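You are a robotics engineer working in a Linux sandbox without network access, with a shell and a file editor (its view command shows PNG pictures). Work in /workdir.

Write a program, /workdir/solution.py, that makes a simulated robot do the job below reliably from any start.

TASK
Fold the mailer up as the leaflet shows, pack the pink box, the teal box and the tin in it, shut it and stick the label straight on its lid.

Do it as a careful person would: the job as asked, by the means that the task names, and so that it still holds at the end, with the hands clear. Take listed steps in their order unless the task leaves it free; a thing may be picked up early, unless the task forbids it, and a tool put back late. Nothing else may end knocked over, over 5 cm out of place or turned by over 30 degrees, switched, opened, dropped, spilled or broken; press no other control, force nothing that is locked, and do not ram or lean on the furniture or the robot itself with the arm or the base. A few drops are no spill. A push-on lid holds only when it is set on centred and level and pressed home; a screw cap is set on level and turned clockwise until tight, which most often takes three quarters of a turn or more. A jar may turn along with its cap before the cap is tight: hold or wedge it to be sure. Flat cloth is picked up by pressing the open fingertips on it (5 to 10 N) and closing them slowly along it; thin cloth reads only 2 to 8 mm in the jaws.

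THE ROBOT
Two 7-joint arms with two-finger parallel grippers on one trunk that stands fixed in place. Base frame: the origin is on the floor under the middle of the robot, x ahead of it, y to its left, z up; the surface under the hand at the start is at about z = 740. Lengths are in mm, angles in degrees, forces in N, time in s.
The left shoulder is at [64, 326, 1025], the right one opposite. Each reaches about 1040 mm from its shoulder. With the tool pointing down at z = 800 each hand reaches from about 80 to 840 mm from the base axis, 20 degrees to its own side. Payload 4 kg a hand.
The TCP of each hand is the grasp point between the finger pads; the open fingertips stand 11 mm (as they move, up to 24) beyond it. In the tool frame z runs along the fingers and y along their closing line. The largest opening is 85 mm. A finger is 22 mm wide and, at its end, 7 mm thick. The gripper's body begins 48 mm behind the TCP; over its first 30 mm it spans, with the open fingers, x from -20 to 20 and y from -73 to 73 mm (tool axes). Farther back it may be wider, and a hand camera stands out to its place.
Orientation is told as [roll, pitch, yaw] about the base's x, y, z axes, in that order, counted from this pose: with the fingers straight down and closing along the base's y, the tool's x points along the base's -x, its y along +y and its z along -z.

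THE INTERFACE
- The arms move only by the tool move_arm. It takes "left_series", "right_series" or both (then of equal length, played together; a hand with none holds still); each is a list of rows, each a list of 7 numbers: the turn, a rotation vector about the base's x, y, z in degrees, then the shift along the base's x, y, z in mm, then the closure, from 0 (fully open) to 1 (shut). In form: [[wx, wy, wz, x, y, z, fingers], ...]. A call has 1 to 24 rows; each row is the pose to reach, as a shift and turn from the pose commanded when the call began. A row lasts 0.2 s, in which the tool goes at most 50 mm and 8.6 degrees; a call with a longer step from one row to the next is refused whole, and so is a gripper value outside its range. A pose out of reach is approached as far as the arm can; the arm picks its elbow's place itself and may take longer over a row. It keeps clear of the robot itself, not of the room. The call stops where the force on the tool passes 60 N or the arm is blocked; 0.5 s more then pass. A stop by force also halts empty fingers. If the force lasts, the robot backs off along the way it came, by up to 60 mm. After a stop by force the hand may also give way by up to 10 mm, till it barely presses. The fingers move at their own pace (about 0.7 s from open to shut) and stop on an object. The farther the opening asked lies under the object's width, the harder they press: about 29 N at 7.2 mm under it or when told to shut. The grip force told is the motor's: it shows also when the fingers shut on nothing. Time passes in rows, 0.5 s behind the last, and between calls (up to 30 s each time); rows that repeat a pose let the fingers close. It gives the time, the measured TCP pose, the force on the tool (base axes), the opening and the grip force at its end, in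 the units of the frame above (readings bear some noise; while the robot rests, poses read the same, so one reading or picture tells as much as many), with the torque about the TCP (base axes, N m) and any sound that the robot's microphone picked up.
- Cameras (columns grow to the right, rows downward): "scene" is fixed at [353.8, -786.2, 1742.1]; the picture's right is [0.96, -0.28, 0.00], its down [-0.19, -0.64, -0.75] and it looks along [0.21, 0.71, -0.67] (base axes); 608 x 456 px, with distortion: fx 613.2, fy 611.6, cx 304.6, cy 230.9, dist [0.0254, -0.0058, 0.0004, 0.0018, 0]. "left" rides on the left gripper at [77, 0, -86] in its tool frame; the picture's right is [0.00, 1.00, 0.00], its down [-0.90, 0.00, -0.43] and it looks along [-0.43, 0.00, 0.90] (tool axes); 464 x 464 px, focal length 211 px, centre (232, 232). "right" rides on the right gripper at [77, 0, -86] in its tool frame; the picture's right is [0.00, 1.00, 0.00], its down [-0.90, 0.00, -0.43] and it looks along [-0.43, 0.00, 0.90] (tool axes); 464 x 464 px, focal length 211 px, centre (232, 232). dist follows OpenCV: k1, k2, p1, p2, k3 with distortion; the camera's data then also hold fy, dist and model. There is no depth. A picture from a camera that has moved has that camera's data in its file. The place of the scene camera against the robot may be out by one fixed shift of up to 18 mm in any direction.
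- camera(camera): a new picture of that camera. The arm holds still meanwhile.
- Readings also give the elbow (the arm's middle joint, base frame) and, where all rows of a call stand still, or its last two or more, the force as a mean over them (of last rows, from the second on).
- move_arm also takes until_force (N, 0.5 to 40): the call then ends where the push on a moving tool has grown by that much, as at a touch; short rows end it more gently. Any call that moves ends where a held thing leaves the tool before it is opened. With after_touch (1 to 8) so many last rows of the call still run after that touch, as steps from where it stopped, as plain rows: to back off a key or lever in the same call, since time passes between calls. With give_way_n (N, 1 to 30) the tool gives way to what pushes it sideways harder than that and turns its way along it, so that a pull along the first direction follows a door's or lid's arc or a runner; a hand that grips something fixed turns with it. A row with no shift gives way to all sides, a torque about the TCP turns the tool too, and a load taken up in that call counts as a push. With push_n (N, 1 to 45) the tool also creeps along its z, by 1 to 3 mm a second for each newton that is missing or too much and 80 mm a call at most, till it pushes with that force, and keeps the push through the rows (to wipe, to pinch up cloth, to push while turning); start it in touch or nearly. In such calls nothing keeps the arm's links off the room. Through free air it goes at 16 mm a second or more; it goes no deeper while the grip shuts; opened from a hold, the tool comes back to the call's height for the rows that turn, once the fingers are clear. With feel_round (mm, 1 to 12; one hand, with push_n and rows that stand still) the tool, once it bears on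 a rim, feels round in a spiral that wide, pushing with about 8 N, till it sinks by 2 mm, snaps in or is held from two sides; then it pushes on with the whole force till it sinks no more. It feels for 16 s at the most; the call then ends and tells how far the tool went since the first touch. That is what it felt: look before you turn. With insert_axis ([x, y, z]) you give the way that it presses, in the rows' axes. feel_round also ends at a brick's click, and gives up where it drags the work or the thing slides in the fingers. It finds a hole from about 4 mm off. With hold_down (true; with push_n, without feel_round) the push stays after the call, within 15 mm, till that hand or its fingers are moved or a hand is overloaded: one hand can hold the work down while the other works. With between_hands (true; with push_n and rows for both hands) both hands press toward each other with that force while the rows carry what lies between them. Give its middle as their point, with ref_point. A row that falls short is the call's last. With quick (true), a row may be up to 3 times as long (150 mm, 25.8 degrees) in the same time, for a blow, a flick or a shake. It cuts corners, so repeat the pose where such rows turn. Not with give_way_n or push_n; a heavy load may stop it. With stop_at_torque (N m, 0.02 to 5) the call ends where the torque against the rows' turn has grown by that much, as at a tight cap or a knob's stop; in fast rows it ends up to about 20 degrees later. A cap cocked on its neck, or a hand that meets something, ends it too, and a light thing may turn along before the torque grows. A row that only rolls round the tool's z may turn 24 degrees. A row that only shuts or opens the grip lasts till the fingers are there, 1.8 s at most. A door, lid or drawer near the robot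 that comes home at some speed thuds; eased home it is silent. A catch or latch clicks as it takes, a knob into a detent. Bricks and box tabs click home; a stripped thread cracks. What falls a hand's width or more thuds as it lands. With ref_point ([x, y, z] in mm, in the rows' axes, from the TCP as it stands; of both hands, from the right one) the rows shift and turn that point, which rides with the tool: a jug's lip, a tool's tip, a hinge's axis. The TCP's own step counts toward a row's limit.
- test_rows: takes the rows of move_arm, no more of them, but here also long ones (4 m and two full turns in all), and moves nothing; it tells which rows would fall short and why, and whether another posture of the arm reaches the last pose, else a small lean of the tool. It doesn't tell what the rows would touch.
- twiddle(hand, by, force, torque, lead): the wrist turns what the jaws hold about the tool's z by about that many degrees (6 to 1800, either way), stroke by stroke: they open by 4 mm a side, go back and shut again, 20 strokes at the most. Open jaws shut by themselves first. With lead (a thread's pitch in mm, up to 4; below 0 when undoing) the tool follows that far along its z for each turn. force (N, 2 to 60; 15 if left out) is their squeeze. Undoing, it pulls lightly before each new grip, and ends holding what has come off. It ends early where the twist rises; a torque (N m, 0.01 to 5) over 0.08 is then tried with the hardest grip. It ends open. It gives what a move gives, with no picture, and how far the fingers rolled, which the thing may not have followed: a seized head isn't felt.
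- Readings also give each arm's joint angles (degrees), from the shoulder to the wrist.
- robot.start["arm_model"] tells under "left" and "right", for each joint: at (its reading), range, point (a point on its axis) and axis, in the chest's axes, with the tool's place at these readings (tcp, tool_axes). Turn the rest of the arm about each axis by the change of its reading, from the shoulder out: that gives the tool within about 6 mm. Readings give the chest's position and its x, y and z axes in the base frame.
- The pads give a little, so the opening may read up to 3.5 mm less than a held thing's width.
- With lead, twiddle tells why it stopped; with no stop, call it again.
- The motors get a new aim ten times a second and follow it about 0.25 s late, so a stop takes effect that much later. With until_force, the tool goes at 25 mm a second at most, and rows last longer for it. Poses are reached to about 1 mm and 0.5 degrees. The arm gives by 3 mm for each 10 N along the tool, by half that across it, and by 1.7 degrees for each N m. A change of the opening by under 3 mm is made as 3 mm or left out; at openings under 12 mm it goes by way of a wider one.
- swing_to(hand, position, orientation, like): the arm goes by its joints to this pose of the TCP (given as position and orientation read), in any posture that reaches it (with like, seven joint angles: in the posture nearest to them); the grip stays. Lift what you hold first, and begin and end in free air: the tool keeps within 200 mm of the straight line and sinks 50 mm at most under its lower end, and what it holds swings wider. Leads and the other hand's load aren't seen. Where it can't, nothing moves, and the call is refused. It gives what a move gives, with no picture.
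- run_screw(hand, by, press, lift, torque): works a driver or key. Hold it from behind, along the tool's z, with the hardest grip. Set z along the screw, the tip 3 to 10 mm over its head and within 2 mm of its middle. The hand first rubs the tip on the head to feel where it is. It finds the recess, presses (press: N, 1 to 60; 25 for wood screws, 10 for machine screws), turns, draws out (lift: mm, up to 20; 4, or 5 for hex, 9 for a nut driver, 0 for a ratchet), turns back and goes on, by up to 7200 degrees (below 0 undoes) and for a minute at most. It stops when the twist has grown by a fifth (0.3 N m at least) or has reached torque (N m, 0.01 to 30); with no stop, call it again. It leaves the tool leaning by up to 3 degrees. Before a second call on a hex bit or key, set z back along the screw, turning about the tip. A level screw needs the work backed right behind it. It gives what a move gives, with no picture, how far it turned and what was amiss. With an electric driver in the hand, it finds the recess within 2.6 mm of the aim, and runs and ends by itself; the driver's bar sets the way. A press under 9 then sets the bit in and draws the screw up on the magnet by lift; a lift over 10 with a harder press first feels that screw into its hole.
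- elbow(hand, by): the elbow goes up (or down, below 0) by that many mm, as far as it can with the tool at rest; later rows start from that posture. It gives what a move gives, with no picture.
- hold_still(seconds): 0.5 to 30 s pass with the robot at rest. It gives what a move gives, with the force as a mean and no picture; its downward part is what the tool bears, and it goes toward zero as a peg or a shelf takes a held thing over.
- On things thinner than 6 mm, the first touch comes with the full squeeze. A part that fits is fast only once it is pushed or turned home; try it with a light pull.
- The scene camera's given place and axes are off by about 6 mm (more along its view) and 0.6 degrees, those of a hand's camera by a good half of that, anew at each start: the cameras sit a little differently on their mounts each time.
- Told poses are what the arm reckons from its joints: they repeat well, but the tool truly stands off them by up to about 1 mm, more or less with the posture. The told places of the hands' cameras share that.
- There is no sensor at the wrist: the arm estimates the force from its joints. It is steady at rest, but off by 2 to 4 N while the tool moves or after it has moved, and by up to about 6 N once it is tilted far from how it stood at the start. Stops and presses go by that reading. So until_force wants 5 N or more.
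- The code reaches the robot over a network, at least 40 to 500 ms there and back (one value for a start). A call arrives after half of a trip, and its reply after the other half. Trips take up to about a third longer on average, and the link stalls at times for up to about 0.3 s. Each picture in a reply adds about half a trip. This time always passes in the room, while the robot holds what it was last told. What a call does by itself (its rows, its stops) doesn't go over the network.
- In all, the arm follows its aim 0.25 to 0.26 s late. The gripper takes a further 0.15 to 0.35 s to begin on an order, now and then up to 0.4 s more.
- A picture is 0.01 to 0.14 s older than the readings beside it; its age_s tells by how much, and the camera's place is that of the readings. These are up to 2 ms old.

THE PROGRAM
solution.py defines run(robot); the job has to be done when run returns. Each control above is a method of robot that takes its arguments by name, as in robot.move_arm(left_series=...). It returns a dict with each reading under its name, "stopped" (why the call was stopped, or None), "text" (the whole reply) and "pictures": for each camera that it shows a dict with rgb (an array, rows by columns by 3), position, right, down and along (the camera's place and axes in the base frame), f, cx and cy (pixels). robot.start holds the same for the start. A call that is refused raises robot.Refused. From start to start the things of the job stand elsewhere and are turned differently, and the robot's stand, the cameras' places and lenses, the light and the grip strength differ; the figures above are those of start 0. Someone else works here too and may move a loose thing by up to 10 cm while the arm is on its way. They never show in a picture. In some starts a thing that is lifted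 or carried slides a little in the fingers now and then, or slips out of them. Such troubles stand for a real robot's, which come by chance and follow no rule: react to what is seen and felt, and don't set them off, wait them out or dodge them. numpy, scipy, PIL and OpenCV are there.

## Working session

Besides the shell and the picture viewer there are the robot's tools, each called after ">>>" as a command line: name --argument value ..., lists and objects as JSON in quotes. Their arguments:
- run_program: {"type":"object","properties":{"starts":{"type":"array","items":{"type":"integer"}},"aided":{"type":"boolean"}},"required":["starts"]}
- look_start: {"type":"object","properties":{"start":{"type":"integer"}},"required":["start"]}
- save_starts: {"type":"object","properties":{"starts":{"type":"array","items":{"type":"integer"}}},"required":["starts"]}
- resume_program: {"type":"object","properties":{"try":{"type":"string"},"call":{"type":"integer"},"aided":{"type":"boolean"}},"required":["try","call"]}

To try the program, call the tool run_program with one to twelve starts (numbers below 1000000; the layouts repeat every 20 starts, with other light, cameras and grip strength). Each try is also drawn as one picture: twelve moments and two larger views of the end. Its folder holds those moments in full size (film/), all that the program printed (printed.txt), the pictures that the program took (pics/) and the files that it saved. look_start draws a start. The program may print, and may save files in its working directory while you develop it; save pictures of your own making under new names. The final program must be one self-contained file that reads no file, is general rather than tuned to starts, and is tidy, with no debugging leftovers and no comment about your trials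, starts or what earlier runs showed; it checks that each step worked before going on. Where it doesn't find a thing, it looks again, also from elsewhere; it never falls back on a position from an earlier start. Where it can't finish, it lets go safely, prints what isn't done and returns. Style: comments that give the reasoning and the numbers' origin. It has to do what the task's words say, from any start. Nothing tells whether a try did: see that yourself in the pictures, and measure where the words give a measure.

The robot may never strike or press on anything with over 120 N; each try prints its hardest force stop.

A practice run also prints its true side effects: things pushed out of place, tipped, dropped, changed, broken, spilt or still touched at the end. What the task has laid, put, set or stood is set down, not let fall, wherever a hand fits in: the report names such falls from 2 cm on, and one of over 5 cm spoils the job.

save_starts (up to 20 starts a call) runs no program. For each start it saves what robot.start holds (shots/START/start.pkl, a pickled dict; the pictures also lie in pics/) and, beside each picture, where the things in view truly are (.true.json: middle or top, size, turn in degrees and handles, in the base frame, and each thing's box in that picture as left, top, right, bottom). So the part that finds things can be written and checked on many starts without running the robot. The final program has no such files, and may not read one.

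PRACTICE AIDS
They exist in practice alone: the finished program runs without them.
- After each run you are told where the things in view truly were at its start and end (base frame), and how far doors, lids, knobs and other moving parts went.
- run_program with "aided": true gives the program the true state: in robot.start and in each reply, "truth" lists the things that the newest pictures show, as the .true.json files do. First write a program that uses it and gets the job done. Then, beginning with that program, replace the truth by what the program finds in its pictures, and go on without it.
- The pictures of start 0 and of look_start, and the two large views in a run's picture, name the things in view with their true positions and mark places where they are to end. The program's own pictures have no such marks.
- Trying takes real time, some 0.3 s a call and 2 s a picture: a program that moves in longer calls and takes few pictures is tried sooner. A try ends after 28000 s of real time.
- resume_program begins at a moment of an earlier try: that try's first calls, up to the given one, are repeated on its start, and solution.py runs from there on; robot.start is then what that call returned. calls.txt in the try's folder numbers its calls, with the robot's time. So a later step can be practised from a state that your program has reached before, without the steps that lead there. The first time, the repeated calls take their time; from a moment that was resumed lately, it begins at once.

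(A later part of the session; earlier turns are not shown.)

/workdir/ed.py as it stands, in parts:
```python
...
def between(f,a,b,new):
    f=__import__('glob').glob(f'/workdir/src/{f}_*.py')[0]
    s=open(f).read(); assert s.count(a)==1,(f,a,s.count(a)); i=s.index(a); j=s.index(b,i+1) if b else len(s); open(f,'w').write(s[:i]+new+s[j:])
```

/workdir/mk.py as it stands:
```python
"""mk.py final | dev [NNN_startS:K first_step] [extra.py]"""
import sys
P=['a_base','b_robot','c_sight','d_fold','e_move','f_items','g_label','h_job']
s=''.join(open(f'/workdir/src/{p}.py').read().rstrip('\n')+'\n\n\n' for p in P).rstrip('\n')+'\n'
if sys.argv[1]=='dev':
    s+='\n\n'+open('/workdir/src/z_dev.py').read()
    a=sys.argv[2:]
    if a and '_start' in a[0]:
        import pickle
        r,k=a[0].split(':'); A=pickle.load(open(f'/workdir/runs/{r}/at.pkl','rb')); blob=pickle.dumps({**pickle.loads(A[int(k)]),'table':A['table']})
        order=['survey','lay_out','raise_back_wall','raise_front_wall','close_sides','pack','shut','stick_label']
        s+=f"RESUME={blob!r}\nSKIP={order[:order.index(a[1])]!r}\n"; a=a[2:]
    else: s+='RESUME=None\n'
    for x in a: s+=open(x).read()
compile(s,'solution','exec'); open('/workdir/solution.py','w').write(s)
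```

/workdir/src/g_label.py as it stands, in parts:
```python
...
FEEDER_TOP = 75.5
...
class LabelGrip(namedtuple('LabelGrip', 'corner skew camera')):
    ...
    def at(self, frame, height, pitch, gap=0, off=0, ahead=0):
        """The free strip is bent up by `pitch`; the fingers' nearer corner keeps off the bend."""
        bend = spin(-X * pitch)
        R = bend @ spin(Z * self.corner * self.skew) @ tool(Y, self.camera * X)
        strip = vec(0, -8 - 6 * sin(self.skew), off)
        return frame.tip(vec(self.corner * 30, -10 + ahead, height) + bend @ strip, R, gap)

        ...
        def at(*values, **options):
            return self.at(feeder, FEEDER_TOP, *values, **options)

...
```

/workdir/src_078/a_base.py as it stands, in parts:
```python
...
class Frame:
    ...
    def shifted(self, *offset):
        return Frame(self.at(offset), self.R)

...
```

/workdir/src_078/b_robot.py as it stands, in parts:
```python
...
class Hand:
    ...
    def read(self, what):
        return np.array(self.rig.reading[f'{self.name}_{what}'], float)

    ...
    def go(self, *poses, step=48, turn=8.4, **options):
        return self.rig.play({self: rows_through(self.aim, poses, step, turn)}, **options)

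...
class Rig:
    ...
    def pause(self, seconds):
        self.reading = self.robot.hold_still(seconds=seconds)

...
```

```bash
cd /workdir; cat src/a_base.py src/b_robot.py
```

```text
"""Fold a roll-end mailer, pack it, shut it and label it, with two arms.

The hand cameras fit a jointed model of the mailer to its outline against the table.
Every step starts from such a fit, and the next fit tells whether it worked or has to
be done again. Lengths are in mm, angles in degrees, forces in N.

The mailer's own frame has its origin under the middle of the floor panel, x along
the box's length, y toward the lid and z up. The work is done with y pointing away
from the robot, so that each hand has one end of the box to itself.
"""
from collections import namedtuple
from contextlib import suppress
from itertools import chain, product

import cv2
import numpy as np
from scipy.ndimage import map_coordinates
from scipy.spatial.transform import Rotation

TABLE = 740.0
LEFT, RIGHT = -1, 1     # sign of the mailer's x on that side
FRONT, BACK = -1, 1     # sign of the mailer's y at that wall
SQUARE = -90.0          # the mailer's yaw with its front wall toward the robot
X, Y, Z = np.eye(3)


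class Trouble(Exception):
    """A step could not be carried through."""


class OutOfReach(Trouble):
    """The arm fell short of a pose, without having touched anything."""


# ------------------------------------------------------------------------ geometry

def vec(*values):
    return np.array(values, float)


def unit(v):
    return np.asarray(v, float) / np.linalg.norm(v)


def sin(degrees):
    return np.sin(np.radians(degrees))


def cos(degrees):
    return np.cos(np.radians(degrees))


def wrap(degrees, period=360):
    return (degrees + period / 2) % period - period / 2


def spin(rotvec):
    """Rotation matrix of a rotation vector in degrees."""
    return cv2.Rodrigues(np.radians(np.asarray(rotvec, float)))[0]


def spin_of(R):
    return Rotation.from_matrix(R).as_rotvec(degrees=True)


def tool(z, x):
    """Tool axes: fingers along z, camera as nearly toward x as that allows."""
    z = unit(z)
    x = unit(x - np.dot(x, z) * z)
    return np.c_[x, np.cross(z, x), z]


def leaning(side, out, front, camera=-Y):
    """A tool that points down, its top leaning out to one side and to the front."""
    return spin(X * front) @ tool((-side * sin(out), 0, -cos(out)), camera)


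def pinching(along, across, slant, camera=1):
    """Jaws flat on a flap that runs `along`, coming at its edge `slant` toward `across`."""
    return tool(-along * cos(slant) - across * sin(slant),
                camera * (along * sin(slant) - across * cos(slant)))


def tip_reach(gap):
    """How far the fingertips stand beyond the TCP: they swing on links 57 mm long."""
    return np.sqrt(57.15 ** 2 - (gap / 2 - 5.5) ** 2) - 32.7


class Pose(namedtuple('Pose', 'p R gap')):
    """Place and axes of the TCP, and the opening of the jaws."""

    def opened(self, gap):
        return self._replace(gap=gap)

    def backed(self, distance):
        return self._replace(p=self.p - self.R[:, 2] * distance)

    def raised(self, distance):
        return self._replace(p=self.p + Z * distance)

    def above(self, height):
        return self.raised(max(0, TABLE + height - self.p[2]))


class Frame:
    def __init__(self, origin, R):
        self.origin, self.R = np.asarray(origin, float), R

    @classmethod
    def on_table(cls, x, y, yaw):
        return cls((x, y, TABLE), spin(Z * yaw))

    def at(self, points):
        return np.asarray(points, float) @ self.R.T + self.origin

    def local(self, points):
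        return (np.asarray(points, float) - self.origin) @ self.R

    def shifted(self, *offset):
        return Frame(self.at(offset), self.R)

    def hinged(self, pivot, rotvec):
        """This frame turned about a line through `pivot`, both given in its own axes."""
        R = spin(rotvec)
        return Frame(self.at(pivot - R @ pivot), self.R @ R)

    def tip(self, point, R, gap=0, spot=(0, 0, 0)):
        """The pose that puts the middle of the fingertips, or a `spot` off it, at `point`."""
        R = self.R @ R
        return Pose(self.at(point) - R @ (Z * tip_reach(gap) + spot), R, gap)

    def pad(self, point, R, gap, toward, ahead=0):
        """The same for the end of one pad: that of the finger on the side `toward`."""
        return self.tip(point, R, gap, (0, np.sign(R[:, 1] @ toward) * gap / 2, ahead))


def sweep(pose_at, *keys, step=6):
    """Poses from the first key (left out) through the others, at most `step` apart."""
    keys = [np.atleast_1d(key).astype(float) for key in keys]
    poses = []
    for a, b in zip(keys, keys[1:]):
        n = max(1, int(np.ceil(np.abs(b - a).max() / step)))
        poses += [pose_at(*(a + (b - a) * k / n)) for k in range(1, n + 1)]
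    return poses


def rows_through(start, poses, step=48, turn=8.4):
    """Cut the way into rows within the interface's limits (50 mm, 8.6 or, rolling, 24 degrees)."""
    rows = []
    for goal in poses:
        shift, rotvec = goal.p - start.p, spin_of(goal.R @ start.R.T)
        rolls = np.linalg.norm(shift) + np.linalg.norm(np.cross(rotvec, start.R[:, 2])) < 1e-3
        n = max(np.linalg.norm(shift) / step, np.linalg.norm(rotvec) / (23 if rolls else turn))
        n = max(1, int(np.ceil(n - 1e-6)))
        rows += [Pose(start.p + shift * k / n, spin(rotvec * k / n) @ start.R, goal.gap)
                 for k in range(1, n + 1)]
        start = goal
    return rows


def lean_and_heading(R):
    """Split tool axes into a lean from the vertical (a rotation vector) and the camera's heading."""
    axis = np.cross(-Z, R[:, 2])
    size = np.linalg.norm(axis)
    lean = axis / max(size, 1e-9) * np.degrees(np.arctan2(size, -R[2, 2]))
    camera = spin(-lean) @ R[:, 0]
    return lean, np.degrees(np.arctan2(camera[1], camera[0]))


def upright(heading):
    return tool(-Z, vec(cos(heading), sin(heading), 0))


def crossing(start, goal, long_way=False):
    """From one pose to another in free air. Large turns are made first, on the spot."""
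    (lean0, heading0), (lean1, heading1) = lean_and_heading(start.R), lean_and_heading(goal.R)
    change = wrap(heading1 - heading0)
    if long_way:
        change -= 360 * np.sign(change)
    poses = []
    if abs(change) > 60:
        poses = [Pose(start.p, spin(lean0) @ upright(heading0 + change * k / 4), goal.gap)
                 for k in range(1, 5)]
        heading0, change = heading0 + change, 0
    n = max(1, int(np.ceil((abs(change) + np.linalg.norm(lean1 - lean0)) / 25)))
    return poses + [Pose(start.p + (goal.p - start.p) * k / n,
                         spin(lean0 + (lean1 - lean0) * k / n) @ upright(heading0 + change * k / n),
                         goal.gap) for k in range(1, n + 1)]
# ----------------------------------------------------------------------- the robot

CLEAR = 235         # a TCP this high passes over the upright lid, which ends at 188
ALOFT = 300         # from here the arm may swing by its joints, which dips the tool by up to 50
ROOM = 14           # degrees that every joint should keep from its stops
HOME = vec(-25, 14, -42, 90, 10, 80, -17)   # elbow up and out, every joint far from its stops
TOOL_DOWN = np.diag([-1.0, 1.0, -1.0])


class Arm:
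    """The arm's kinematics, to tell beforehand whether a step would run a joint into its stop."""

    def __init__(self, start, name):
        model = start['arm_model'][name]
        chest, axes = np.array(start['chest position']), np.array(start['chest axes'])
        self.rest = np.array(model['at'])
        self.low, self.high = np.array(model['range'], float).T
        self.low[3] += 10   # a nearly straight elbow has no strength and follows poorly
        self.points = np.array(model['point']) @ axes + chest
        self.axes = np.array([unit(a) for a in np.array(model['axis']) @ axes])
        self.tcp = np.array(model['tcp']) @ axes + chest
        self.R = Rotation.from_matrix((np.array(model['tool_axes']) @ axes).T).as_matrix()

    def forward(self, joints):
        R, t = np.eye(3), np.zeros(3)
        points, axes = np.zeros((7, 3)), np.zeros((7, 3))
        for i, change in enumerate(joints - self.rest):
            points[i], axes[i] = R @ self.points[i] + t, R @ self.axes[i]
            R = R @ spin(self.axes[i] * change)
            t = points[i] - R @ self.points[i]
        return R @ self.tcp + t, R @ self.R, points, axes

    def solve(self, joints, pose, rounds=10):
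        """The nearest joint angles that give the pose (damped least squares), or None."""
        for _ in range(rounds):
            p, R, points, axes = self.forward(joints)
            error = np.r_[(pose.p - p) / 300, cv2.Rodrigues(pose.R @ R.T)[0].ravel()]
            if np.abs(error).max() < 2e-3:
                return joints
            J = np.vstack([np.cross(axes, p - points).T / 300, axes.T])
            change = J.T @ np.linalg.solve(J @ J.T + 1e-3 * np.eye(6), error)
            joints = joints + np.degrees(change * min(1, 0.4 / np.abs(change).max()))
        return None

    def room(self, joints, start, poses):
        """The least distance of any joint from a stop, on the way and on rising from its end."""
        least = 90.0
        for pose in rows_through(start, [*poses, self.lifted(poses[-1], ALOFT)], 70, 17):
            joints = self.solve(joints, pose)
            if joints is None:
                return -90.0
            least = min(least, (joints - self.low).min(), (self.high - joints).min())
            if least < -10:
                break
        return least

    def stretch(self, pose):
        """From the shoulder to the wrist, which lies 310 mm behind the TCP. The arm is 735 mm long."""
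        return pose.backed(310).p - self.points[1]

    def lifted(self, pose, height):
        """The pose at that height; far out, the tool has to lean toward the shoulder for it."""
        if pose.p[2] >= TABLE + height:
            return pose
        pose = pose.above(height)
        for _ in range(20):
            if np.linalg.norm(self.stretch(pose)) > 700:
                pose = pose._replace(R=spin(2 * unit(np.cross(pose.R[:, 2], self.stretch(pose)))) @ pose.R)
        return pose

    def hop(self, start, goal, height, back=0, long_way=False):
        """Rise to `height`, cross over, and come down; the last `back` mm run along the fingers."""
        rise, near = self.lifted(start, height), goal.backed(back)
        poses = [rise] + crossing(rise, self.lifted(near, height), long_way) + [near, goal]
        return [b for a, b in zip([start] + poses, poses)
                if b.gap != a.gap or not (np.allclose(a.p, b.p) and np.allclose(a.R, b.R))] or [goal]

    def postures(self, pose):
        """Joint angles for the pose: elbow more or less out to its own side, wrist either way."""
        found = []
        for out in (15, 45, 75):
            for wrist in ((0, 70, -90), (0, 70, 90), (120, -70, 0), (-120, -70, 0)):
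                joints = self.solve(np.r_[-0.5 * out, 25 + 0.6 * out, -out, 95, wrist], pose, 40)
                if joints is not None:
                    joints = wrap(joints)
                    inside = min((joints - self.low).min(), (self.high - joints).min()) > 8
                    if inside and not any(np.abs(joints - q).max() < 12 for q in found):
                        found.append(joints)
        return found


class Hand:
    def __init__(self, rig, name, side):
        self.rig, self.name, self.side = rig, name, side
        self.arm = Arm(rig.robot.start, name)
        self.aim = self.pose        # the pose last commanded; rows count from it
        self.mount = np.zeros(6)    # shift and turn of the camera off its told place

    def read(self, what):
        return np.array(self.rig.reading[f'{self.name}_{what}'], float)

    @property
    def gap(self):
        return float(self.read('finger_gap'))

    @property
    def pose(self):
        R = Rotation.from_euler('xyz', self.read('orientation'), degrees=True).as_matrix()
        return Pose(self.read('position'), R @ TOOL_DOWN, min(85.0, self.gap))

    def go(self, *poses, step=48, turn=8.4, **options):
        return self.rig.play({self: rows_through(self.aim, poses, step, turn)}, **options)

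    def plans(self, poses, height=CLEAR, back=0):
        """(room, way to the first pose) for turning the short and the long way round."""
        for long_way in (False, True):
            way = self.arm.hop(self.aim, poses[0], height, back, long_way)
            yield self.arm.room(self.read('joint angles'), self.aim, way + poses[1:]), way

    def way_to(self, poses, height=CLEAR, back=0):
        """A way to the first pose from which the others can be followed; may change posture."""
        def best_plan():
            best = (-np.inf, None)
            for plan in self.plans(poses, height, back):
                best = max(best, plan, key=lambda plan: plan[0])
                if best[0] >= ROOM:
                    break
            return best

        room, way = best_plan()
        if room < ROOM:
            choices = [q for rated, q in self.better_postures(poses, height, back) if rated > max(room + 4, 1)]
            if self.change_posture(poses[0].R, choices):
                room, way = best_plan()
        if room < 1 and self.change_posture(upright(0), [HOME]):
            room, way = best_plan()
        if room < 1:
            raise Trouble(f'the {self.name} arm cannot reach')
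        return way

    def best_room(self, poses, height=CLEAR):
        """The room that `reach` could get for these poses, in this posture or another."""
        if any(np.linalg.norm(self.arm.stretch(pose)) > 735 for pose in poses):
            return -90.0
        room = max(room for room, _ in self.plans(poses, height))
        return room if room >= ROOM else max([room] + [r for r, _ in self.better_postures(poses, height)])

    def reach(self, poses, height=CLEAR, back=0):
        self.go(*self.way_to(poses, height, back))

    def station(self, R):
        """Where the arm changes posture: its wrist before the shoulder, the TCP above everything."""
        wrist = self.arm.points[1] + vec(380, 0, 0)
        wrist[1] = -self.side * 280
        p = wrist + 310 * R[:, 2]
        return Pose(vec(p[0], p[1], TABLE + 330), R, self.aim.gap)

    def better_postures(self, poses, height=CLEAR, back=0):
        """(room, joint angles) at the station, the best first; a short swing counts for a little."""
        station, now = self.station(poses[0].R), self.read('joint angles')
        way = self.arm.hop(station, poses[0], height, back) + poses[1:]
        rated = [(self.arm.room(q, station, way), q) for q in self.arm.postures(station)]
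        return sorted(rated, key=lambda r: np.abs(r[1] - now).max() / 30 - min(r[0], 30))

    def change_posture(self, R, choices):
        if choices:
            with suppress(OutOfReach):  # with a joint at its stop, the swing is the only way on
                self.go(self.arm.lifted(self.aim, ALOFT))
        return any(self.swing(self.station(R), joints) for joints in choices)

    def swing(self, pose, joints):
        angles = Rotation.from_matrix(pose.R @ TOOL_DOWN).as_euler('xyz', degrees=True)
        try:
            self.rig.reading = self.rig.robot.swing_to(
                hand=self.name, position=pose.p.tolist(), orientation=angles.tolist(),
                like=joints.tolist())
        except self.rig.robot.Refused:
            return False
        self.aim = self.pose.opened(self.aim.gap)
        return True

    def parking(self):
        """Out on the hand's own side, clear of the other arm's work."""
        return Pose(vec(470, -self.side * 360, TABLE + ALOFT), upright(lean_and_heading(self.aim.R)[1]), 60)

    def withdraw(self):
        """Let go of whatever the jaws are on, and back out along the fingers."""
        loose = self.pose.opened(min(85, self.gap + 16))
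        for poses in ([loose] * 5, [loose.backed(50)], [self.arm.lifted(loose.backed(50), CLEAR)]):
            with suppress(Trouble):
                self.go(*poses, step=20)

    def picture(self):
        return View(self.rig.robot.camera(camera=self.name)['pictures'][self.name], self)


class Rig:
    def __init__(self, robot):
        self.robot, self.reading = robot, robot.start
        self.hands = {LEFT: Hand(self, 'left', LEFT), RIGHT: Hand(self, 'right', RIGHT)}
        self.clicks = 0

    def together(self, poses_of, step=48, turn=8.4):
        """Move both hands at once; `poses_of` gives the poses for a side."""
        return self.play({hand: rows_through(hand.aim, poses_of(side), step, turn)
                          for side, hand in self.hands.items()})

    def send(self, sides, pose_of):
        """Bring these hands through free air, each to its pose, at the same time."""
        hands = [self.hands[side] for side in sides]
        ways = {hand: hand.way_to([pose_of(hand)]) for hand in hands}
        self.play({hand: rows_through(hand.aim, way) for hand, way in ways.items()})

    def pause(self, seconds):
        self.reading = self.robot.hold_still(seconds=seconds)

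    def play(self, rows, carrying=False, **options):
        """Send the rows, 24 to a call. Returns whether `until_force` ended them at a touch."""
        length = max(map(len, rows.values()))
        rows = {hand: r + r[-1:] * (length - len(r)) for hand, r in rows.items()}
        while any(rows.values()):
            series = {f'{hand.name}_series':
                      [[*spin_of(row.R @ hand.aim.R.T).tolist(), *(row.p - hand.aim.p).tolist(),
                        float(1 - row.gap / 85)] for row in r[:24]] for hand, r in rows.items()}
            try:
                self.reading = self.robot.move_arm(**series, **options)
            except self.robot.Refused as refusal:
                raise Trouble(f'a move was refused: {refusal}')
            stopped, short = self.reading['stopped'], 'out of reach' in self.reading['text']
            self.clicks += 'click' in str(self.reading.get('heard'))
            if not (stopped or short):
                for hand, r in rows.items():
                    hand.aim, rows[hand] = r[:24][-1], r[24:]
                continue
            # After a stop the rows count from where the hands then stand, the idle one too.
            row = int(stopped.split('row ')[1].split()[0]) if 'row ' in (stopped or '') else 1
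            idle = {hand: [hand.aim] * length for hand in self.hands.values() if stopped}
            rows = {hand: r[min(row, len(r)) - 1:] for hand, r in {**idle, **rows}.items()}
            for hand, r in rows.items():
                hand.aim = hand.pose.opened(r[0].gap)
            if stopped and 'left the tool' in stopped and not carrying:
                # Card that slides out between two fingers counts as let go; that is no fault.
                return self.play({hand: rows_through(hand.aim, r) for hand, r in rows.items()}, **options)
            if stopped and 'until_force' in options and 'left the tool' not in stopped:
                return True
            raise Trouble(stopped) if stopped else OutOfReach('a pose was out of reach')
        return False
```

```bash
cd /workdir; cat src/h_job.py; cat src/z_dev.py
```

```text
# -------------------------------------------------------------------------- the job

BOTH = (LEFT, RIGHT)
OVERVIEWS = ((600, 260, 10), (470, 200, 0), (620, 380, 25), (620, 140, 25))   # x, sideways, lean


class Job:
    def __init__(self, robot):
        self.rig = Rig(robot)
        self.hands = self.rig.hands
        self.state = None       # the mailer's place and the angles of its creases
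        self.items, self.label, self.table = {}, None, None
        self.first_place = self.place = None

    @property
    def box(self):
        return frame_of(self.state)

    # Looking

    def pictures(self, sides, pose_of):
        self.rig.send(sides, pose_of)
        return [self.hands[side].picture() for side in sides]

    def overviews(self, views=()):
        """More and more pictures of the whole table, from one place after another."""
        for x, y, lean in OVERVIEWS:
            views = [*views, *self.pictures(BOTH, lambda hand: Pose(
                vec(x, -hand.side * y, TABLE + 340), spin(-Y * lean) @ upright(0), 85))]
            yield views

    def survey(self):
        """Find everything, and fit the cameras' mounts to the blank seen from all round."""
        views = [View(self.rig.robot.start['pictures'][hand.name], hand) for hand in self.hands.values()]
        self.rig.together(lambda side: [self.hands[side].aim.above(330)])
        for hand in self.hands.values():
            hand.swing(hand.station(upright(0)), HOME)
        for views in self.overviews(views):
            self.state, quality = fit(MAILER, views, Map.blank(views), POSE_DOUBT)
            if quality > 0.4:
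                break
        else:
            raise Trouble('the flat mailer is not to be seen')
        x, y, _ = self.box.at(HUB)
        spot = Frame.on_table(min(x, 620), y, SQUARE)
        # Turning tells a shift of the camera from one of the blank; height tells it from a tilt.
        views += self.pictures(BOTH, lambda hand: Pose(spot.at((hand.side * 130, -50, 150)), upright(0), 85))
        views += self.pictures(BOTH, lambda hand: viewpoint(spot, hand.side, -hand.side * 90))
        views += self.pictures(BOTH, lambda hand: Pose(spot.at((hand.side * 130, 40, 150)), upright(180), 85))
        self.state, quality = fit(MAILER, views, self.state, POSE_DOUBT, list(self.hands.values()))
        if quality < 0.6:
            raise Trouble('the pictures of the mailer do not agree')
        self.label = self.find_label(views)
        self.items = {name: self.find_item(name, views) for name in ITEMS}
        self.table = Map(views, mailer_solids(self.state) + self.item_solids())

    def find(self, what, views, candidates):
        """The first of the `candidates` that these views give, or else further ones."""
        for views in chain([views], self.overviews()):
            for state in candidates(views):
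                return state
        raise Trouble(f'the {what} is not to be seen')

    def find_item(self, name, views, z=0):
        return self.find(name, views, lambda views: (sightings(SHAPES[name], views, z)
                                                     or sightings(SHAPES[name], views, z, tipped=True)))

    def find_label(self, views):
        def on_feeder(state, views):
            top = frame_of(state).at([(x, y, FEEDER_TOP) for x in (-40, 0, 40) for y in (50, 90)])
            return max(view.sample(np.uint8(view.masks['feeder']), view.project(top)).mean()
                       for view in views) > 0.8

        return self.find('label', views, lambda views: [
            state for state in sightings(LABEL, views, FEEDER_TOP) if on_feeder(state, views)])

    def item_solids(self, but=None):
        return [SHAPES[name].solids(item)[0] for name, item in self.items.items() if name != but]

    def look(self, sides=BOTH, expect=()):
        """Fit the mailer anew. `expect` has the creases that have just been worked, as they usually rest."""
        guess = {**self.state, **dict(expect)}
        spot = Frame.on_table(min(guess['x'], 620), guess['y'], SQUARE)
        for turn, enough in ((0, 0.6), (60, 0.6), (-120, 0.5), (-60, 0.45)):
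            views = self.pictures(sides, lambda hand: viewpoint(
                spot, hand.side, lean_and_heading(hand.aim.R)[1] + turn))
            state, quality = locate(views, guess, list(expect))
            if quality > enough:
                self.state = state
                return views
        raise Trouble('the mailer is not to be seen')

    # Doing and checking

    def attempt(self, what, act, sides=BOTH):
        """Run an action; if it goes wrong, the hands at work let go and back out."""
        try:
            act()
            return True
        except Trouble as trouble:
            print(f'While trying to {what}: {trouble}')
            for side in sides:
                self.hands[side].withdraw()
            return False

    def fold(self, what, act, least, expect, sides=BOTH):
        """Do it until the creases stand at their `least` angles; `expect` is how they usually rest."""
        for _ in range(3):
            went_well = self.attempt(what, act, sides)
            self.look(sides, expect if went_well else {name: self.state[name] for name in expect})
            if all(self.state[name] >= angle for name, angle in least.items()):
                return
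        raise Trouble(f'could not {what}')

    def park(self, *sides):
        self.rig.send(sides, Hand.parking)

    def lies_at(self, goal, near):
        return (np.linalg.norm(self.box.origin - goal.origin) < near
                and abs(wrap(self.state['yaw'] - SQUARE)) < near / 2)

    # Making room

    def handle_item(self, name, leans, offset, stops_from, wide=66):
        """Look at the thing from close by, take it, and carry it through the (frame, height) stops."""
        hand = self.hands[LEFT]
        solids = mailer_solids(self.state) + self.item_solids(but=name)

        def poses(frame, lean):
            return [item_grip(at, lean, offset, z) for at, z in [(frame, 0), (frame, SKIM), *stops_from(frame)]]

        for _ in range(4):
            item = self.items[name]
            for lean, frame in product(leans, grip_frames(self.table, name, item, solids)[:3]):
                over = item_grip(frame, lean, offset).opened(wide).backed(120)
                if hand.best_room([over, *poses(frame, lean)]) > 6:
                    break
            else:
                raise Trouble(f'the {name} is out of reach')
            hand.reach([over, *poses(frame, lean)])
            now = self.items[name] = self.find_item(name, [hand.picture()], item['z'])
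            turned = 0 if name == 'tin' else wrap(now['yaw'] - item['yaw'], 90)
            moved = np.hypot(now['x'] - item['x'], now['y'] - item['y'])
            if moved < 15 and abs(turned) < 12:
                if np.linalg.norm(hand.aim.p - over.p) > 5:     # it had to look from elsewhere
                    hand.reach([over, *poses(frame, lean)])
                grip, *way = poses(Frame(frame_of(now).origin, spin(Z * turned) @ frame.R), lean)
                return carry_item(hand, name, grip, way, wide)
        raise Trouble(f'the {name} does not stay put')

    def move_aside(self, name, solids):
        spot = free_spot(self.table, solids + mailer_solids(self.state), self.item_solids(but=name),
                         self.items[name])

        def stops(frame):
            return [(Frame(spot, frame.R), SKIM), (Frame(spot, frame.R), -1)]

        self.park(RIGHT)
        self.attempt(f'move the {name} aside', lambda: self.handle_item(name, (12, 25, 38), 0, stops), [LEFT])
        self.items[name] = self.find_item(name, [self.hands[LEFT].picture()])

    def clear(self, solids):
        """Move the things that lie on the ground of these solids."""
        for _ in range(3 * len(ITEMS)):
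            away = dict(zip(self.items, Map.away(solids, self.items.values())))
            if min(away.values()) > 45:
                return
            self.move_aside(min(away, key=away.get), solids)
        raise Trouble('could not clear a place for the mailer')

    def bring_to(self, goal, walls):
        """Drag the mailer there by an ear of one of these walls, which still lie flat."""
        for _ in range(8):
            if self.lies_at(goal, 10):
                return
            frames = route(self.table, self.state, goal)
            own = [self.box.local(solid) for solid in mailer_solids(self.state)]
            self.clear([frame.at(solid) for frame in frames for solid in own] + low_zones(goal, self.place))
            self.park(*BOTH)
            hand, ear, count = choose_ear(self.rig, self.table, self.state, self.items, walls, frames)
            name = ('ear', ear.side, ear.wall)
            if self.attempt('drag the mailer',
                            lambda: drag_by_ear(hand, ear, self.state[name] < 30, frames[:count])):
                end = frames[count - 1]
                self.state.update(x=end.origin[0], y=end.origin[1], yaw=spin_of(end.R)[2])
            self.look(expect={name: 45 if ear.side == LEFT else 13})
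        raise Trouble('could not bring the mailer to its place')

    def lay_out(self):
        """The back wall is worked from behind, so the mailer lies nearer for that than for the rest."""
        edge, standing = self.table.edge, {**self.state, 'back': 90}
        self.place = work_place(self.table, standing, self.items,
                                np.arange(max(545, edge + 55), max(585, edge + 60), 10), (565, 30))
        nearest = max(470, edge + 35)
        self.first_place = work_place(self.table, self.state, self.items,
                                      np.arange(nearest, max(541, nearest + 1), 10), (520, self.place.origin[1]))
        self.bring_to(self.first_place, (BACK, FRONT))
        self.clear(low_zones(self.first_place, self.place))

    def keep_in_place(self):
        if not self.lies_at(self.place, 20):
            frames = route(self.table, self.state, self.place)
            if self.attempt('put the box back', lambda: drag_by_wall(self.rig, self.box, frames)):
                self.state.update(x=self.place.origin[0], y=self.place.origin[1], yaw=SQUARE)
            self.look()

    # Folding

    def raise_wall(self, wall):
        name = 'back' if wall == BACK else 'front'
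        left, right = ('ear', LEFT, wall), ('ear', RIGHT, wall)
        self.fold(f'bend the {name} wall up',
                  lambda: bend_wall(self.rig, self.box, wall, self.state[left] < 30),
                  {name: 45}, {name: 67, left: 13})
        self.fold(f'crease the {name} wall', lambda: crease_wall(self.rig, self.box, wall, self.state[name]),
                  {name: 80}, {name: 89, left: -39, right: -39})

    def raise_back_wall(self):
        self.raise_wall(BACK)

    def raise_front_wall(self):
        self.bring_to(self.place, (FRONT,))
        self.raise_wall(FRONT)

    def close_side(self, side):
        rig, holder = self.rig, self.hands[-side]
        ears = [('ear', side, wall) for wall in (BACK, FRONT)]
        outer, top, inner = (('outer', side), ('top', side), ('inner', side))
        self.keep_in_place()
        for _ in range(3):
            held = self.box
            if self.attempt('hold the front wall', lambda: take_front_wall(rig, held, holder.side)):
                break
            self.look()
        else:
            raise Trouble('could not hold the front wall')
        self.fold('fold the ears in', lambda: fold_ears(rig, self.box, side),
                  dict.fromkeys(ears, 55), dict.fromkeys(ears, 83), [side])
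        self.fold('lift the side flap', lambda: scoop_side(rig, self.box, side, held),
                  {outer: 18}, {outer: 33}, [side])
        self.fold('roll the side wall', lambda: roll_side(rig, self.box, side, self.state[top] + self.state[inner] > 40),
                  {outer: 80, top: 60, inner: 60}, dict.fromkeys((outer, top, inner), 90), [side])
        leave_front_wall(holder, held)
        self.state.update(dict.fromkeys(ears, 90))
        self.look()

    def close_sides(self):
        for side in BOTH:
            self.close_side(side)

    def place_inside(self, name):
        """Find the thing again. Returns where in the box it lies, or None if it is not in there."""
        views = self.look([LEFT])
        place = seen_inside(self.box, name, views)
        if place is None:
            self.items[name] = self.find_item(name, views)
            place = self.box.local(frame_of(self.items[name]).origin)[:2]
        if (np.abs(place) < (85, 48)).all():
            x, y, _ = self.box.at((*place, 0))
            self.items[name] = {'x': x, 'y': y, 'yaw': self.state['yaw'], 'z': 3, 'tipped': False}
            return place

    def pack_item(self, name, slot):
        """Returns where in the box it came to lie."""
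        place = None
        for tries_left in range(4, -1, -1):
            self.keep_in_place()
            self.park(RIGHT)
            stops, lean, wide = way_into(self.box, slot), 12, 66
            if place is not None:   # between the walls there is less room to open the jaws or to lean
                stops, lean, wide = stops[-2:], 12 if max(place[1], slot[1]) > -8 else 0, 56
            elif from_shoulder(self.items[name]['x'], self.items[name]['y'])[0] > 760:
                self.move_aside(name, low_zones(self.box))
            self.attempt(f'pack the {name}', lambda: self.handle_item(
                name, [lean], GRIP_OFFSET[name], lambda frame: stops, wide), [LEFT])
            place = self.place_inside(name)
            # One that has slipped in close to a side wall leaves no room for a finger, and may stay.
            if place is not None and (np.linalg.norm(place - slot) < 16 or abs(place[0]) > 48 or tries_left < 2):
                return place
        raise Trouble(f'could not pack the {name}')

    def pack(self):
        pink_at = self.pack_item('pink box', BOX_SLOTS[RIGHT])
        self.pack_item('teal box', BOX_SLOTS[LEFT if pink_at[0] > 0 else RIGHT])
        self.pack_item('tin', TIN_SLOT)

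    def shut(self):
        rig, wings = self.rig, [('wing', side) for side in BOTH]
        self.keep_in_place()
        self.look()
        self.fold('bend the wings in', lambda: bend_wings(rig, self.box),
                  dict.fromkeys(wings, 45), dict.fromkeys(wings, 67))
        self.fold('crease the wings', lambda: crease_wings(rig, self.box),
                  dict.fromkeys(wings, 79), dict.fromkeys(wings, 97))
        self.fold('bend the tuck flap', lambda: bend_tuck(rig, self.box), {'tuck': 30}, {'tuck': 46})
        self.fold('shut the lid', lambda: shut_lid(rig, self.box, self.state['lid'], self.state['tuck']),
                  {'lid': 72}, {'lid': 90, 'tuck': 90})

    # Labelling

    def label_place(self):
        return self.box.shifted(*LABEL_PLACE)

    def move_label(self):
        close = frame_of(self.label).tip((0, -30, 180), leaning(RIGHT, 0, 15), 85)
        self.label = self.find_label(self.pictures([RIGHT], lambda hand: close))
        feeder, place = frame_of(self.label), self.label_place()
        self.park(*BOTH)
        hand, grip = choose_label_grip(self.rig, feeder, place)
        hand.reach(grip.all_poses(feeder, place), 190, back=40)
        peel_label(hand, grip, feeder)
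        lay_label(hand, grip, place)

    def label_on_lid(self):
        return label_at(self.look(), self.label_place())

    def stick_label(self):
        for _ in range(3):
            self.attempt('move the label', self.move_label)
            for side in BOTH:   # one after the other: the right arm may lie under the left
                self.park(side)
            label = self.label_on_lid()
            if label:
                break
        else:
            raise Trouble('could not get the label onto the lid')
        self.park(LEFT)
        press_label(self.hands[RIGHT], Frame.on_table(label['x'], label['y'], label['yaw']))
        label = self.label_on_lid()
        if not label or abs(wrap(label['yaw'] - self.state['yaw'], 180)) > 6:
            raise Trouble('the label does not lie straight on the lid')


def run(robot):
    job = Job(robot)
    steps = [('find the things', job.survey), ('lay the blank out', job.lay_out),
             ('raise the back wall', job.raise_back_wall), ('raise the front wall', job.raise_front_wall),
             ('close the sides', job.close_sides), ('pack the things', job.pack),
             ('shut the lid', job.shut), ('stick the label on', job.stick_label)]
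    try:
        while steps:
            steps[0][1]()
            del steps[0]
        print('The mailer is folded, packed, shut and labelled.')
    except Trouble as trouble:
        print(f'Stopped: {trouble}. Not done: {", ".join(what for what, _ in steps)}.')
        for hand in job.hands.values():
            hand.withdraw()
    with suppress(Trouble):
        job.park(*BOTH)
# ---- development only
import pickle, traceback, os, time
SHOTS, TRUTH, AT, LOG, EXPERIMENT = [], {}, {}, open('log.txt', 'w'), None
JOINTS = []
NAMES = {'front wall': 'front', 'back wall': 'back', 'lid': 'lid', 'tuck flap': 'tuck'}
for _sn, _s in (('left', -1), ('right', 1)):
    NAMES.update({f'{_sn} front ear': ('ear', _s, -1), f'{_sn} back ear': ('ear', _s, 1), f'{_sn} lid wing': ('wing', _s),
                  f'{_sn} outer wall': ('outer', _s), f'{_sn} wall top': ('top', _s), f'{_sn} inner wall': ('inner', _s)})
def log(*a): print(*a, file=LOG, flush=True)
_print = print
def print(*a, **k):
    _print(*a, **k)
    if not k: log('!!', *a)

class Spy:
    def __init__(self, robot):
        self.r, self.start, self.Refused, self.tag, self.n, self.t = robot, robot.start, robot.Refused, 'start', 0, 0
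        self.note(robot.start)
        for c in ('left', 'right'):
            if c in robot.start.get('pictures', {}): SHOTS.append(dict(tag='start', cam=c, pic=robot.start['pictures'][c], truth=dict(TRUTH), n=0))
    def note(self, rep):
        for t in rep.get('truth') or []: TRUTH[t['name']] = {**t, 'n': self.n}
        self.t = rep.get('t', self.t)
    def __getattr__(self, name):
        f = getattr(self.r, name)
        def call(**kw):
            try: rep = f(**kw)
            except self.Refused as e:
                log('   refused', name, e); raise
            self.n += 1; self.note(rep)
            if name == 'camera': SHOTS.append(dict(tag=self.tag, cam=kw['camera'], pic=rep['pictures'][kw['camera']], truth=dict(TRUTH), n=self.n))
            if name == 'swing_to': log(f'   swing {kw["hand"]} #{self.n}')
            if rep.get('stopped') or 'out of reach' in rep.get('text', ''): log(f'   stop #{self.n}', rep.get('stopped'), [l for l in rep['text'].split('\n') if 'reach' in l][:1])
            if name != 'camera': JOINTS.append((self.n, name, self.tag, [rep.get(h + '_joint angles') for h in ('left', 'right')], [(rep.get(h + '_position'), rep.get(h + '_orientation'), rep.get(h + '_contact_force'), rep.get(h + '_finger_gap')) for h in ('left', 'right')], kw))
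            if rep.get('heard'): log(f'   heard #{self.n}', rep['heard'])
            return rep
        return call

def instrument(job, spy):
    def short(n): return ''.join(w[0] for w in n.split())
    def terr(state, name, per=360):
        t = TRUTH.get(name)
        if not t: return f"{state['x']:.0f},{state['y']:.0f},{state['yaw']:.0f}"
        return f"{t['centre'][0]:.0f},{t['centre'][1]:.0f},{t['yaw']:.0f} err {state['x']-t['centre'][0]:.1f},{state['y']-t['centre'][1]:.1f},{wrap(state['yaw']-t['yaw'], per):.1f}" + (f" tilt {t['tilt']}" if t.get('tilt') else '')
    def wrapm(name, before=None, after=None):
        f = getattr(job, name)
        def g(*a, **k):
            if before: before(*a, **k)
            r = f(*a, **k)
            if after: after(r, *a, **k)
            return r
        setattr(job, name, g)
    def after_look(r, *a, **k):
        s = job.state; js = ''
        for n, key in NAMES.items():
            t = TRUTH.get('mailer ' + n, {}); tv = t.get('now'); old = '?' if t.get('n', 0) < spy.n - 2 else ''
            if key in dict(k.get('expect', a[1] if len(a) > 1 else ())) or (tv is not None and abs(tv - s[key]) > 8 and not old):
                js += f" {short(n)}={s[key]:.0f}" + (f"({tv:.0f}{old})" if tv is not None else '')
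        SHOTS[-1]['state'] = dict(s)
        log(f'  look #{spy.n} t={spy.t:.0f} q={QUAL[-1]:.2f}', terr(s, 'mailer'), js)
    def before_attempt(what, *a, **k):
        spy.tag = what; log(what, f'#{spy.n}'); dump()
    wrapm('look', after=after_look); wrapm('attempt', before=before_attempt)
    wrapm('find_item', after=lambda r, n, *v: log(f'  {n} #{spy.n}', terr(r, n, 90)))
    wrapm('find_label', after=lambda r, v: log(f'  label #{spy.n}', terr(r, 'label')))
    wrapm('label_on_lid', after=lambda r: log('  on lid', r and terr(r, 'label'), r and (job.box.local(frame_of(r).origin).round(1), round(r['yaw'] - job.state['yaw'], 1))))
    wrapm('survey', after=lambda r: log('  survey', terr(job.state, 'mailer'), job.table.edge, [h.mount.round(1) for h in job.hands.values()]))
    wrapm('bring_to', before=lambda goal, w: log('  goal', goal.origin[:2]))
    def dump():
        d = {k: v for k, v in vars(job).items() if k in ('state', 'items', 'label')}
        d.update(table=job.table and vars(job.table), places=[p and p.origin for p in (job.first_place, job.place)],
                 mounts=[h.mount for h in job.hands.values()], start={k: spy.start[k] for k in ('arm_model', 'chest position', 'chest axes')},
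                 aims=[tuple(h.aim) for h in job.hands.values()])
        AT[spy.n] = pickle.dumps({**d, 'table': None}); AT['table'] = d['table']
    def keep(name):
        def before(*a):
            log(f'== {name} {a} #{spy.n} t={spy.t:.0f}'); dump()
        wrapm(name, before=before)
    for name in ('lay_out', 'raise_back_wall', 'raise_front_wall', 'close_side', 'pack', 'shut', 'stick_label'): keep(name)

QUAL = [0]
_fit = fit
def fit(*a, **k):
    r = _fit(*a, **k); QUAL.append(r[1]); return r
_check = check_grip
def check_grip(hand, low, high, what):
    log(f'   grip {what} {hand.gap:.1f}'); _check(hand, low, high, what)
_lih = label_in_hand
def label_in_hand(view, place):
    r = _lih(view, place); t = TRUTH.get('label')
    log('   in hand', place.local(r.origin).round(1), spin_of(place.R.T @ r.R)[2].round(1), round(QUAL[-1], 2), t and ('true', place.local(t['centre']).round(0), round(wrap(t['yaw'] - spin_of(place.R)[2])))); return r
_ce = choose_ear
def choose_ear(*a):
    r = _ce(*a); log('  ear', r[0].name, r[1][1:], r[2], 'of', len(a[-1])); return r
_cl = choose_label_grip
def choose_label_grip(*a):
    r = _cl(*a); log('  label grip', r[0].name, r[1]); return r

_Job, _run = Job, run
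def run(robot):
    global Job
    spy = Spy(robot)
    def Job(robot):
        saved = pickle.loads(RESUME) if RESUME else None
        if saved: spy.start = {**spy.start, **saved['start']}
        job = _Job(robot); instrument(job, spy)
        if saved:
            job.state, job.items, job.label = saved['state'], saved['items'], saved['label']
            for s in [*job.items.values(), job.label]: s.setdefault('tipped', False)
            job.table = Map.__new__(Map); vars(job.table).update(saved['table'])
            job.first_place, job.place = [p if p is None else Frame.on_table(p[0], p[1], SQUARE) for p in saved['places']]
            for h, m, a in zip(job.hands.values(), saved['mounts'], saved['aims']): h.mount, h.aim = m, Pose(*a)
            for name in SKIP: setattr(job, name, lambda: None)
        if EXPERIMENT: EXPERIMENT(job); raise SystemExit
        return job
    try: _run(spy)
    except SystemExit: pass
    except Exception:
        log('CRASH', traceback.format_exc()); _print('CRASH', traceback.format_exc()[-200:])
    log('end', spy.n, spy.t)
    pickle.dump(SHOTS, open('shots.pkl', 'wb')); pickle.dump(AT, open('at.pkl', 'wb')); pickle.dump(JOINTS, open('joints.pkl', 'wb'))
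def tv(*names): return ' '.join(f"{''.join(w[0] for w in n.split())}={TRUTH.get('mailer '+n,{}).get('now',float('nan')):.0f}" for n in names)
```

```bash
cd /workdir; cat x_peel3.py; cat t24.py; cat ed.py; cat sm.py
```

```text
def EXPERIMENT(job):
    global peel_label
    def peel(hand, grip, feeder):
        around, shut, *bend = grip.peeling(feeder)
        def note(k):
            t, f = TRUTH['label'], TRUTH['label feeder']
            log(k, (hand.read('contact_force') @ feeder.R).round(1), hand.gap, float(hand.read('grasp_force')), 'label', feeder.local(t['centre']).round(1), t.get('tilt'), t['yaw'], 'feeder', feeder.local(f['centre']).round(1), f.get('tilt'), 'tip', feeder.local(hand.pose.p + hand.pose.R[:, 2] * tip_reach(0)).round(1))
        hand.go(around, step=8); hand.picture(); note('around'); hand.go(*[shut] * 5); hand.picture(); note('shut'); hand.go(*bend); hand.picture(); note('bent')
        for up, ahead, side in STEPS:
            hand.go(grip.at(feeder.shifted(side, 0, 0), FEEDER_TOP + up, 68, ahead=ahead)); hand.rig.pause(4); hand.picture(); note((up, ahead, side))
        raise SystemExit
    peel_label = peel
    job.move_label()
STEPS = [(1.5, 0.6, 0), (3, 1.2, 0), (3, 2.4, 0), (3, 3.6, 0), (3, 2, -1.5), (3, 2, -3), (3, 2, 1.5), (3, 2, 3)]
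import pickle,glob,re,numpy as np
for r in sorted(glob.glob('runs/080*')):
    J=pickle.load(open(r+'/joints.pkl','rb')); L=open(r+'/log.txt').read()
    g=re.findall(r'LabelGrip\((.*)\)',L)[0].replace('corner=','').replace('skew=','').replace('camera=','')
    m=re.findall(r'  label #\d+ (\S+) err (\S+)',L[L.index('== stick_label'):])[0]; yaw=np.radians(float(m[0].split(',')[2])); e=np.array(m[1].split(','),float)
    R=np.array([[np.cos(yaw),-np.sin(yaw),0],[np.sin(yaw),np.cos(yaw),0],[0,0,1]])
    F=[];hold=0;pre=[]
    for n,name,tag,j,p,kw in J:
        if tag!='move the label': continue
        rs=kw.get('right_series')
        if rs and 'until_force' in kw: break
        if name=='hold_still': hold+=4
        elif rs and len(rs)==1 and np.linalg.norm(rs[0][3:6])<3 and rs[0][6]>0.99: F.append(np.array(p[1][2])@R)
        elif not F: pre.append((np.array(p[1][2])@R,p[1][3]))
    k=int(np.argmin([f[2] for f in F]))
    print(r[5:8],r[-3:],g.ljust(11),'err',(np.r_[e[:2],0]@R)[:2].round(1),'hold',hold,'shut',pre[-2][0].round(),'bent',pre[-1][0].round(),pre[-1][1],'max',k,F[k].round(),'free',F[-1].round())
def sub(f,a,b):
    f=f if '/' in f else __import__('glob').glob(f'/workdir/src/{f}_*.py')[0]
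    s=open(f).read(); assert s.count(a)==1,(f,a,s.count(a)); open(f,'w').write(s.replace(a,b))
def between(f,a,b,new):
    f=__import__('glob').glob(f'/workdir/src/{f}_*.py')[0]
    s=open(f).read(); assert s.count(a)==1,(f,a,s.count(a)); i=s.index(a); j=s.index(b,i+1) if b else len(s); open(f,'w').write(s[:i]+new+s[j:])
"""sm.py NNN : anomalies in the logs of a batch"""
import sys,glob,re,os
for f in sorted(glob.glob(f'/workdir/runs/{sys.argv[1]}_*/log.txt'),key=lambda f:int(f.split('start')[1].split('/')[0])):
    L=open(f).read().split('\n'); out=[]; prev=None; qs=[]; es=[0]; tag=''
    for l in L:
        s=l.strip()
        m=re.search(r'q=([\d.]+)',s); e=re.search(r'err (\S+?),(\S+?),(\S+)',s)
        if m: qs.append(float(m[1]))
        big=e and max(abs(float(e[1])),abs(float(e[2])))>3
        if s.startswith('look') and e: es.append(max(abs(float(e[1])),abs(float(e[2]))))
        if s.startswith(('!!','CRASH','refused','stop','File','in hand')) and 'is folded' not in s or 'Error' in s or big or (m and float(m[1])<0.63) or (s.startswith('heard') and 'click' not in s): out.append(s[:150])
        elif s.startswith('ear '): out.append(s.replace(', ',',').replace(' of ','/'))
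        elif s.startswith('label grip'): out.append(re.sub(r'LabelGrip|skew=|camera=','',s))
        elif s.startswith('on lid'): last=re.sub(r'np.float64|array|\s+',' ',s)
        if l and l[0] not in ' !=' and '#' in l:
            t=l.split(' #')[0]
            if t==prev and 'drag' not in t: out.append('AGAIN '+l)
            prev=t
    end=[l for l in L if l.startswith('end')]
    lid=[re.sub(r'np.float64|array|\s+',' ',l) for l in L if 'on lid' in l][-1:]
    print(f"[{f.split('/')[3]}] {'DONE' if any('is folded' in l for l in L) else 'FAIL'} {end} minq={min(qs or [0])} maxerr={max(es)} sw={sum('swing' in l for l in L)} clicks={sum('click' in l and 'heard' in l for l in L)} {lid}\n    "+' | '.join(out))
```

```bash
cd /workdir; cat runs/081*/log.txt | tail -20; ls runs | tail -12
```

```text
  label #2 603,-409,-75 err -1.0,1.5,0.4
  label grip right LabelGrip(corner=1, skew=0, camera=1)
around [ 0.3  1.7 -1.8] 24.4 0.1 label [ 1.7  0.5 76. ] 0 -75.0 feeder [ 1.8 53.4 37. ] 0 tip [ 29.6 -18.3  77.4]
shut [ 0.5  2.8 -3.5] 0.3 16.9 label [ 0.8  0.8 80. ] 0 -75.0 feeder [ 1.8 53.4 37. ] 0 tip [ 30.2 -17.7  79.4]
bent [1.4 0.2 1.3] 0.3 16.4 label [-0.2  1.1 85. ] 0 -75.0 feeder [ 1.8 53.4 37. ] 0 tip [ 30.3 -13.4  84.2]
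(1.5, 0.6, 0) [ 3.3 -0.9 -2. ] 0.3 16.4 label [-0.2  1.1 85. ] 0 -75.0 feeder [ 1.8 53.4 37. ] 0 tip [ 30.5 -13.4  84.8]
(3, 1.2, 0) [ 3.  -1.8 -3.5] 0.3 16.9 label [-0.2  1.1 85. ] 0 -75.0 feeder [ 1.8 53.4 37. ] 0 tip [ 30.6 -13.5  85.2]
(3, 2.4, 0) [ 3.6 -3.2 -2.1] 0.3 16.5 label [-0.2  1.1 85. ] 0 -75.0 feeder [ 1.8 53.4 37. ] 0 tip [ 30.6 -13.2  85.2]
(3, 3.6, 0) [ 1.8 -5.  -0.9] 0.3 16.3 label [-0.2  1.1 85. ] 0 -75.0 feeder [ 1.8 53.4 37. ] 0 tip [ 30.6 -13.2  85.6]
(3, 2, -1.5) [ 0.9  0.8 -1.4] 0.3 16.4 label [-2.5  3.8 86. ] 5 -75.0 feeder [ 1.8 53.4 37. ] 0 tip [ 28.  -11.2  86.6]
(3, 2, -3) [ 1.8  1.7 -1.3] 0.3 17.0 label [-3.8  3.1 85. ] 4 -75.0 feeder [ 1.8 53.4 37. ] 0 tip [ 26.5 -11.5  86.5]
(3, 2, 1.5) [ 1.2  0.5 -1. ] 0.3 16.3 label [ 0.4  3.  86. ] 5 -75.0 feeder [ 1.8 53.4 37. ] 0 tip [ 31.6 -11.5  87. ]
(3, 2, 3) [ 0.2  1.1 -1.8] 0.3 16.2 label [ 2.5  3.4 86. ] 5 -75.0 feeder [ 1.8 53.4 37. ] 0 tip [ 32.8 -11.2  86.8]
end 34 838.1
076_start103
077_start111
078_start112
078_start113
078_start114
078_start115
078_start116
078_start117
078_start118
079_start103
080_start114
081_start114
```

```bash
cd /workdir; cp -r src src_081; python3 - <<'E'
from ed import *
between('g','    for up in np.arange(1.5, 14, 1.5):','    if hand.go(grip.at(feeder, FEEDER_TOP + 70','''    for up in np.arange(1.5, 14, 1.5):      # each step adds 2.5 N for as long as it holds
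        for aside in (0, -1.5, -3, 0, 1.5):
            hand.go(grip.at(feeder.shifted(grip.corner * aside, 0, 0), FEEDER_TOP + up, 68,
                            ahead=min(0.6 * up, 2.5)))      # the wrist gives backward
            if idle - hand.read('contact_force')[2] < 2.5:
                break
            hand.rig.pause(4)
''')
E
python3 mk.py dev 078_start114:298 stick_label
```

```text
(no output)
```

>>> resume_program --try "078_start114" --call 298 --aided true

```text
start 114: the program ran to its end; ended at 891 s after 51 calls; force stops 0; side effects: none; picture: runs/082_start114/film.png
truly, at the start (base frame, mm): mailer middle [584.0, -49.0, 741.0], turned -100.0 degrees; pink box middle [716.0, 134.0, 752.0], turned -50.0 degrees; mailer inside top [588.0, -50.0, 743.0], turned -100.0 degrees; teal box middle [654.0, 346.0, 752.0], turned 8.0 degrees; tin middle [869.0, 175.0, 750.0], turned 27.0 degrees; label middle [603.0, -409.0, 816.0], turned -75.0 degrees; mailer right front ear middle [492.0, -146.0, 741.0], turned to -0.0 degrees (shut 90.0, open 0.0); mailer left front ear middle [532.0, 73.0, 741.0], turned to -0.0 degrees (shut 90.0, open 0.0); mailer left inner wall middle [614.0, 121.0, 741.0], turned to 0.0 degrees (shut 90.0, open 0.0); mailer left wall top middle [610.0, 94.0, 741.0], turned to 0.0 degrees (shut 90.0, open 0.0); mailer right outer wall middle [563.0, -165.0, 741.0], turned to -0.0 degrees (shut 90.0, open 0.0); mailer right wall top middle [558.0, -193.0, 741.0], turned to 0.0 degrees (shut 90.0, open 0.0); mailer front wall middle [511.0, -36.0, 741.0], turned to 0.0 degrees (shut 90.0, open 0.0); mailer right inner wall middle [553.0, -219.0, 741.0], turned to 0.0 degrees (shut 90.0, open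 0.0); mailer left outer wall middle [605.0, 67.0, 741.0], turned to -0.0 degrees (shut 90.0, open 0.0); mailer right back ear middle [635.0, -172.0, 741.0], turned to 0.0 degrees (shut 90.0, open 0.0)
truly, at the end (base frame, mm): mailer middle [579.0, 41.0, 741.0], turned -87.0 degrees; mailer inside top [583.0, 41.0, 743.0], turned -87.0 degrees; label middle [582.0, 21.0, 790.0], turned -89.0 degrees; label feeder middle [654.0, -395.0, 777.0], turned -75.0 degrees; mailer left wall top middle [575.0, 131.0, 790.0], turned to 91.5 degrees (shut 90.0, open 0.0); clear hood middle [633.0, 535.0, 768.0], turned -90.0 degrees; mailer left outer wall middle [574.0, 134.0, 766.0], turned to 89.4 degrees (shut 90.0, open 0.0); mailer left inner wall middle [575.0, 127.0, 767.0], turned to 87.6 degrees (shut 90.0, open 0.0); mailer right wall top middle [584.0, -50.0, 791.0], turned to 90.2 degrees (shut 90.0, open 0.0); mailer lid middle [580.0, 41.0, 788.0], turned to 91.5 degrees (shut 90.0, open 0.0); mailer right outer wall middle [584.0, -53.0, 766.0], turned to 89.4 degrees (shut 90.0, open 0.0); mailer front wall middle [529.0, 38.0, 766.0], turned to 89.2 degrees (shut 90.0, open 0.0); mailer tuck flap middle [532.0, 38.0, 765.0], turned to 88.0 degrees (shut 90.0, open 0.0); mailer right inner wall middle [584.0, -46.0, 767.0], turned to 88.9 degrees (shut 90.0, open 0.0); rose gold name plate middle [783.0, 462.0, 760.0], turned -90.0 degrees; white gold name plate middle [783.0, 510.0, 760.0], turned -90.0 degrees
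truly, parts that move: mailer right front ear turns from 90 (shut) to 0 (open) degrees: -0 at the start, -0 to -0 on the way, -0 at the end; mailer left front ear turns from 90 (shut) to 0 (open) degrees: -0 at the start, -0 to -0 on the way, -0 at the end; mailer left inner wall turns from 90 (shut) to 0 (open) degrees: 0 at the start, 0 to 87.6 on the way, 87.6 at the end; mailer left wall top turns from 90 (shut) to 0 (open) degrees: 0 at the start, 0 to 91.6 on the way, 91.5 at the end; mailer right outer wall turns from 90 (shut) to 0 (open) degrees: -0 at the start, -0 to 89.4 on the way, 89.4 at the end; mailer right wall top turns from 90 (shut) to 0 (open) degrees: 0 at the start, 0 to 90.2 on the way, 90.2 at the end; mailer front wall turns from 90 (shut) to 0 (open) degrees: 0 at the start, 0 to 89.3 on the way, 89.2 at the end; mailer right inner wall turns from 90 (shut) to 0 (open) degrees: 0 at the start, 0 to 88.9 on the way, 88.9 at the end
The mailer is folded, packed, shut and labelled.
```

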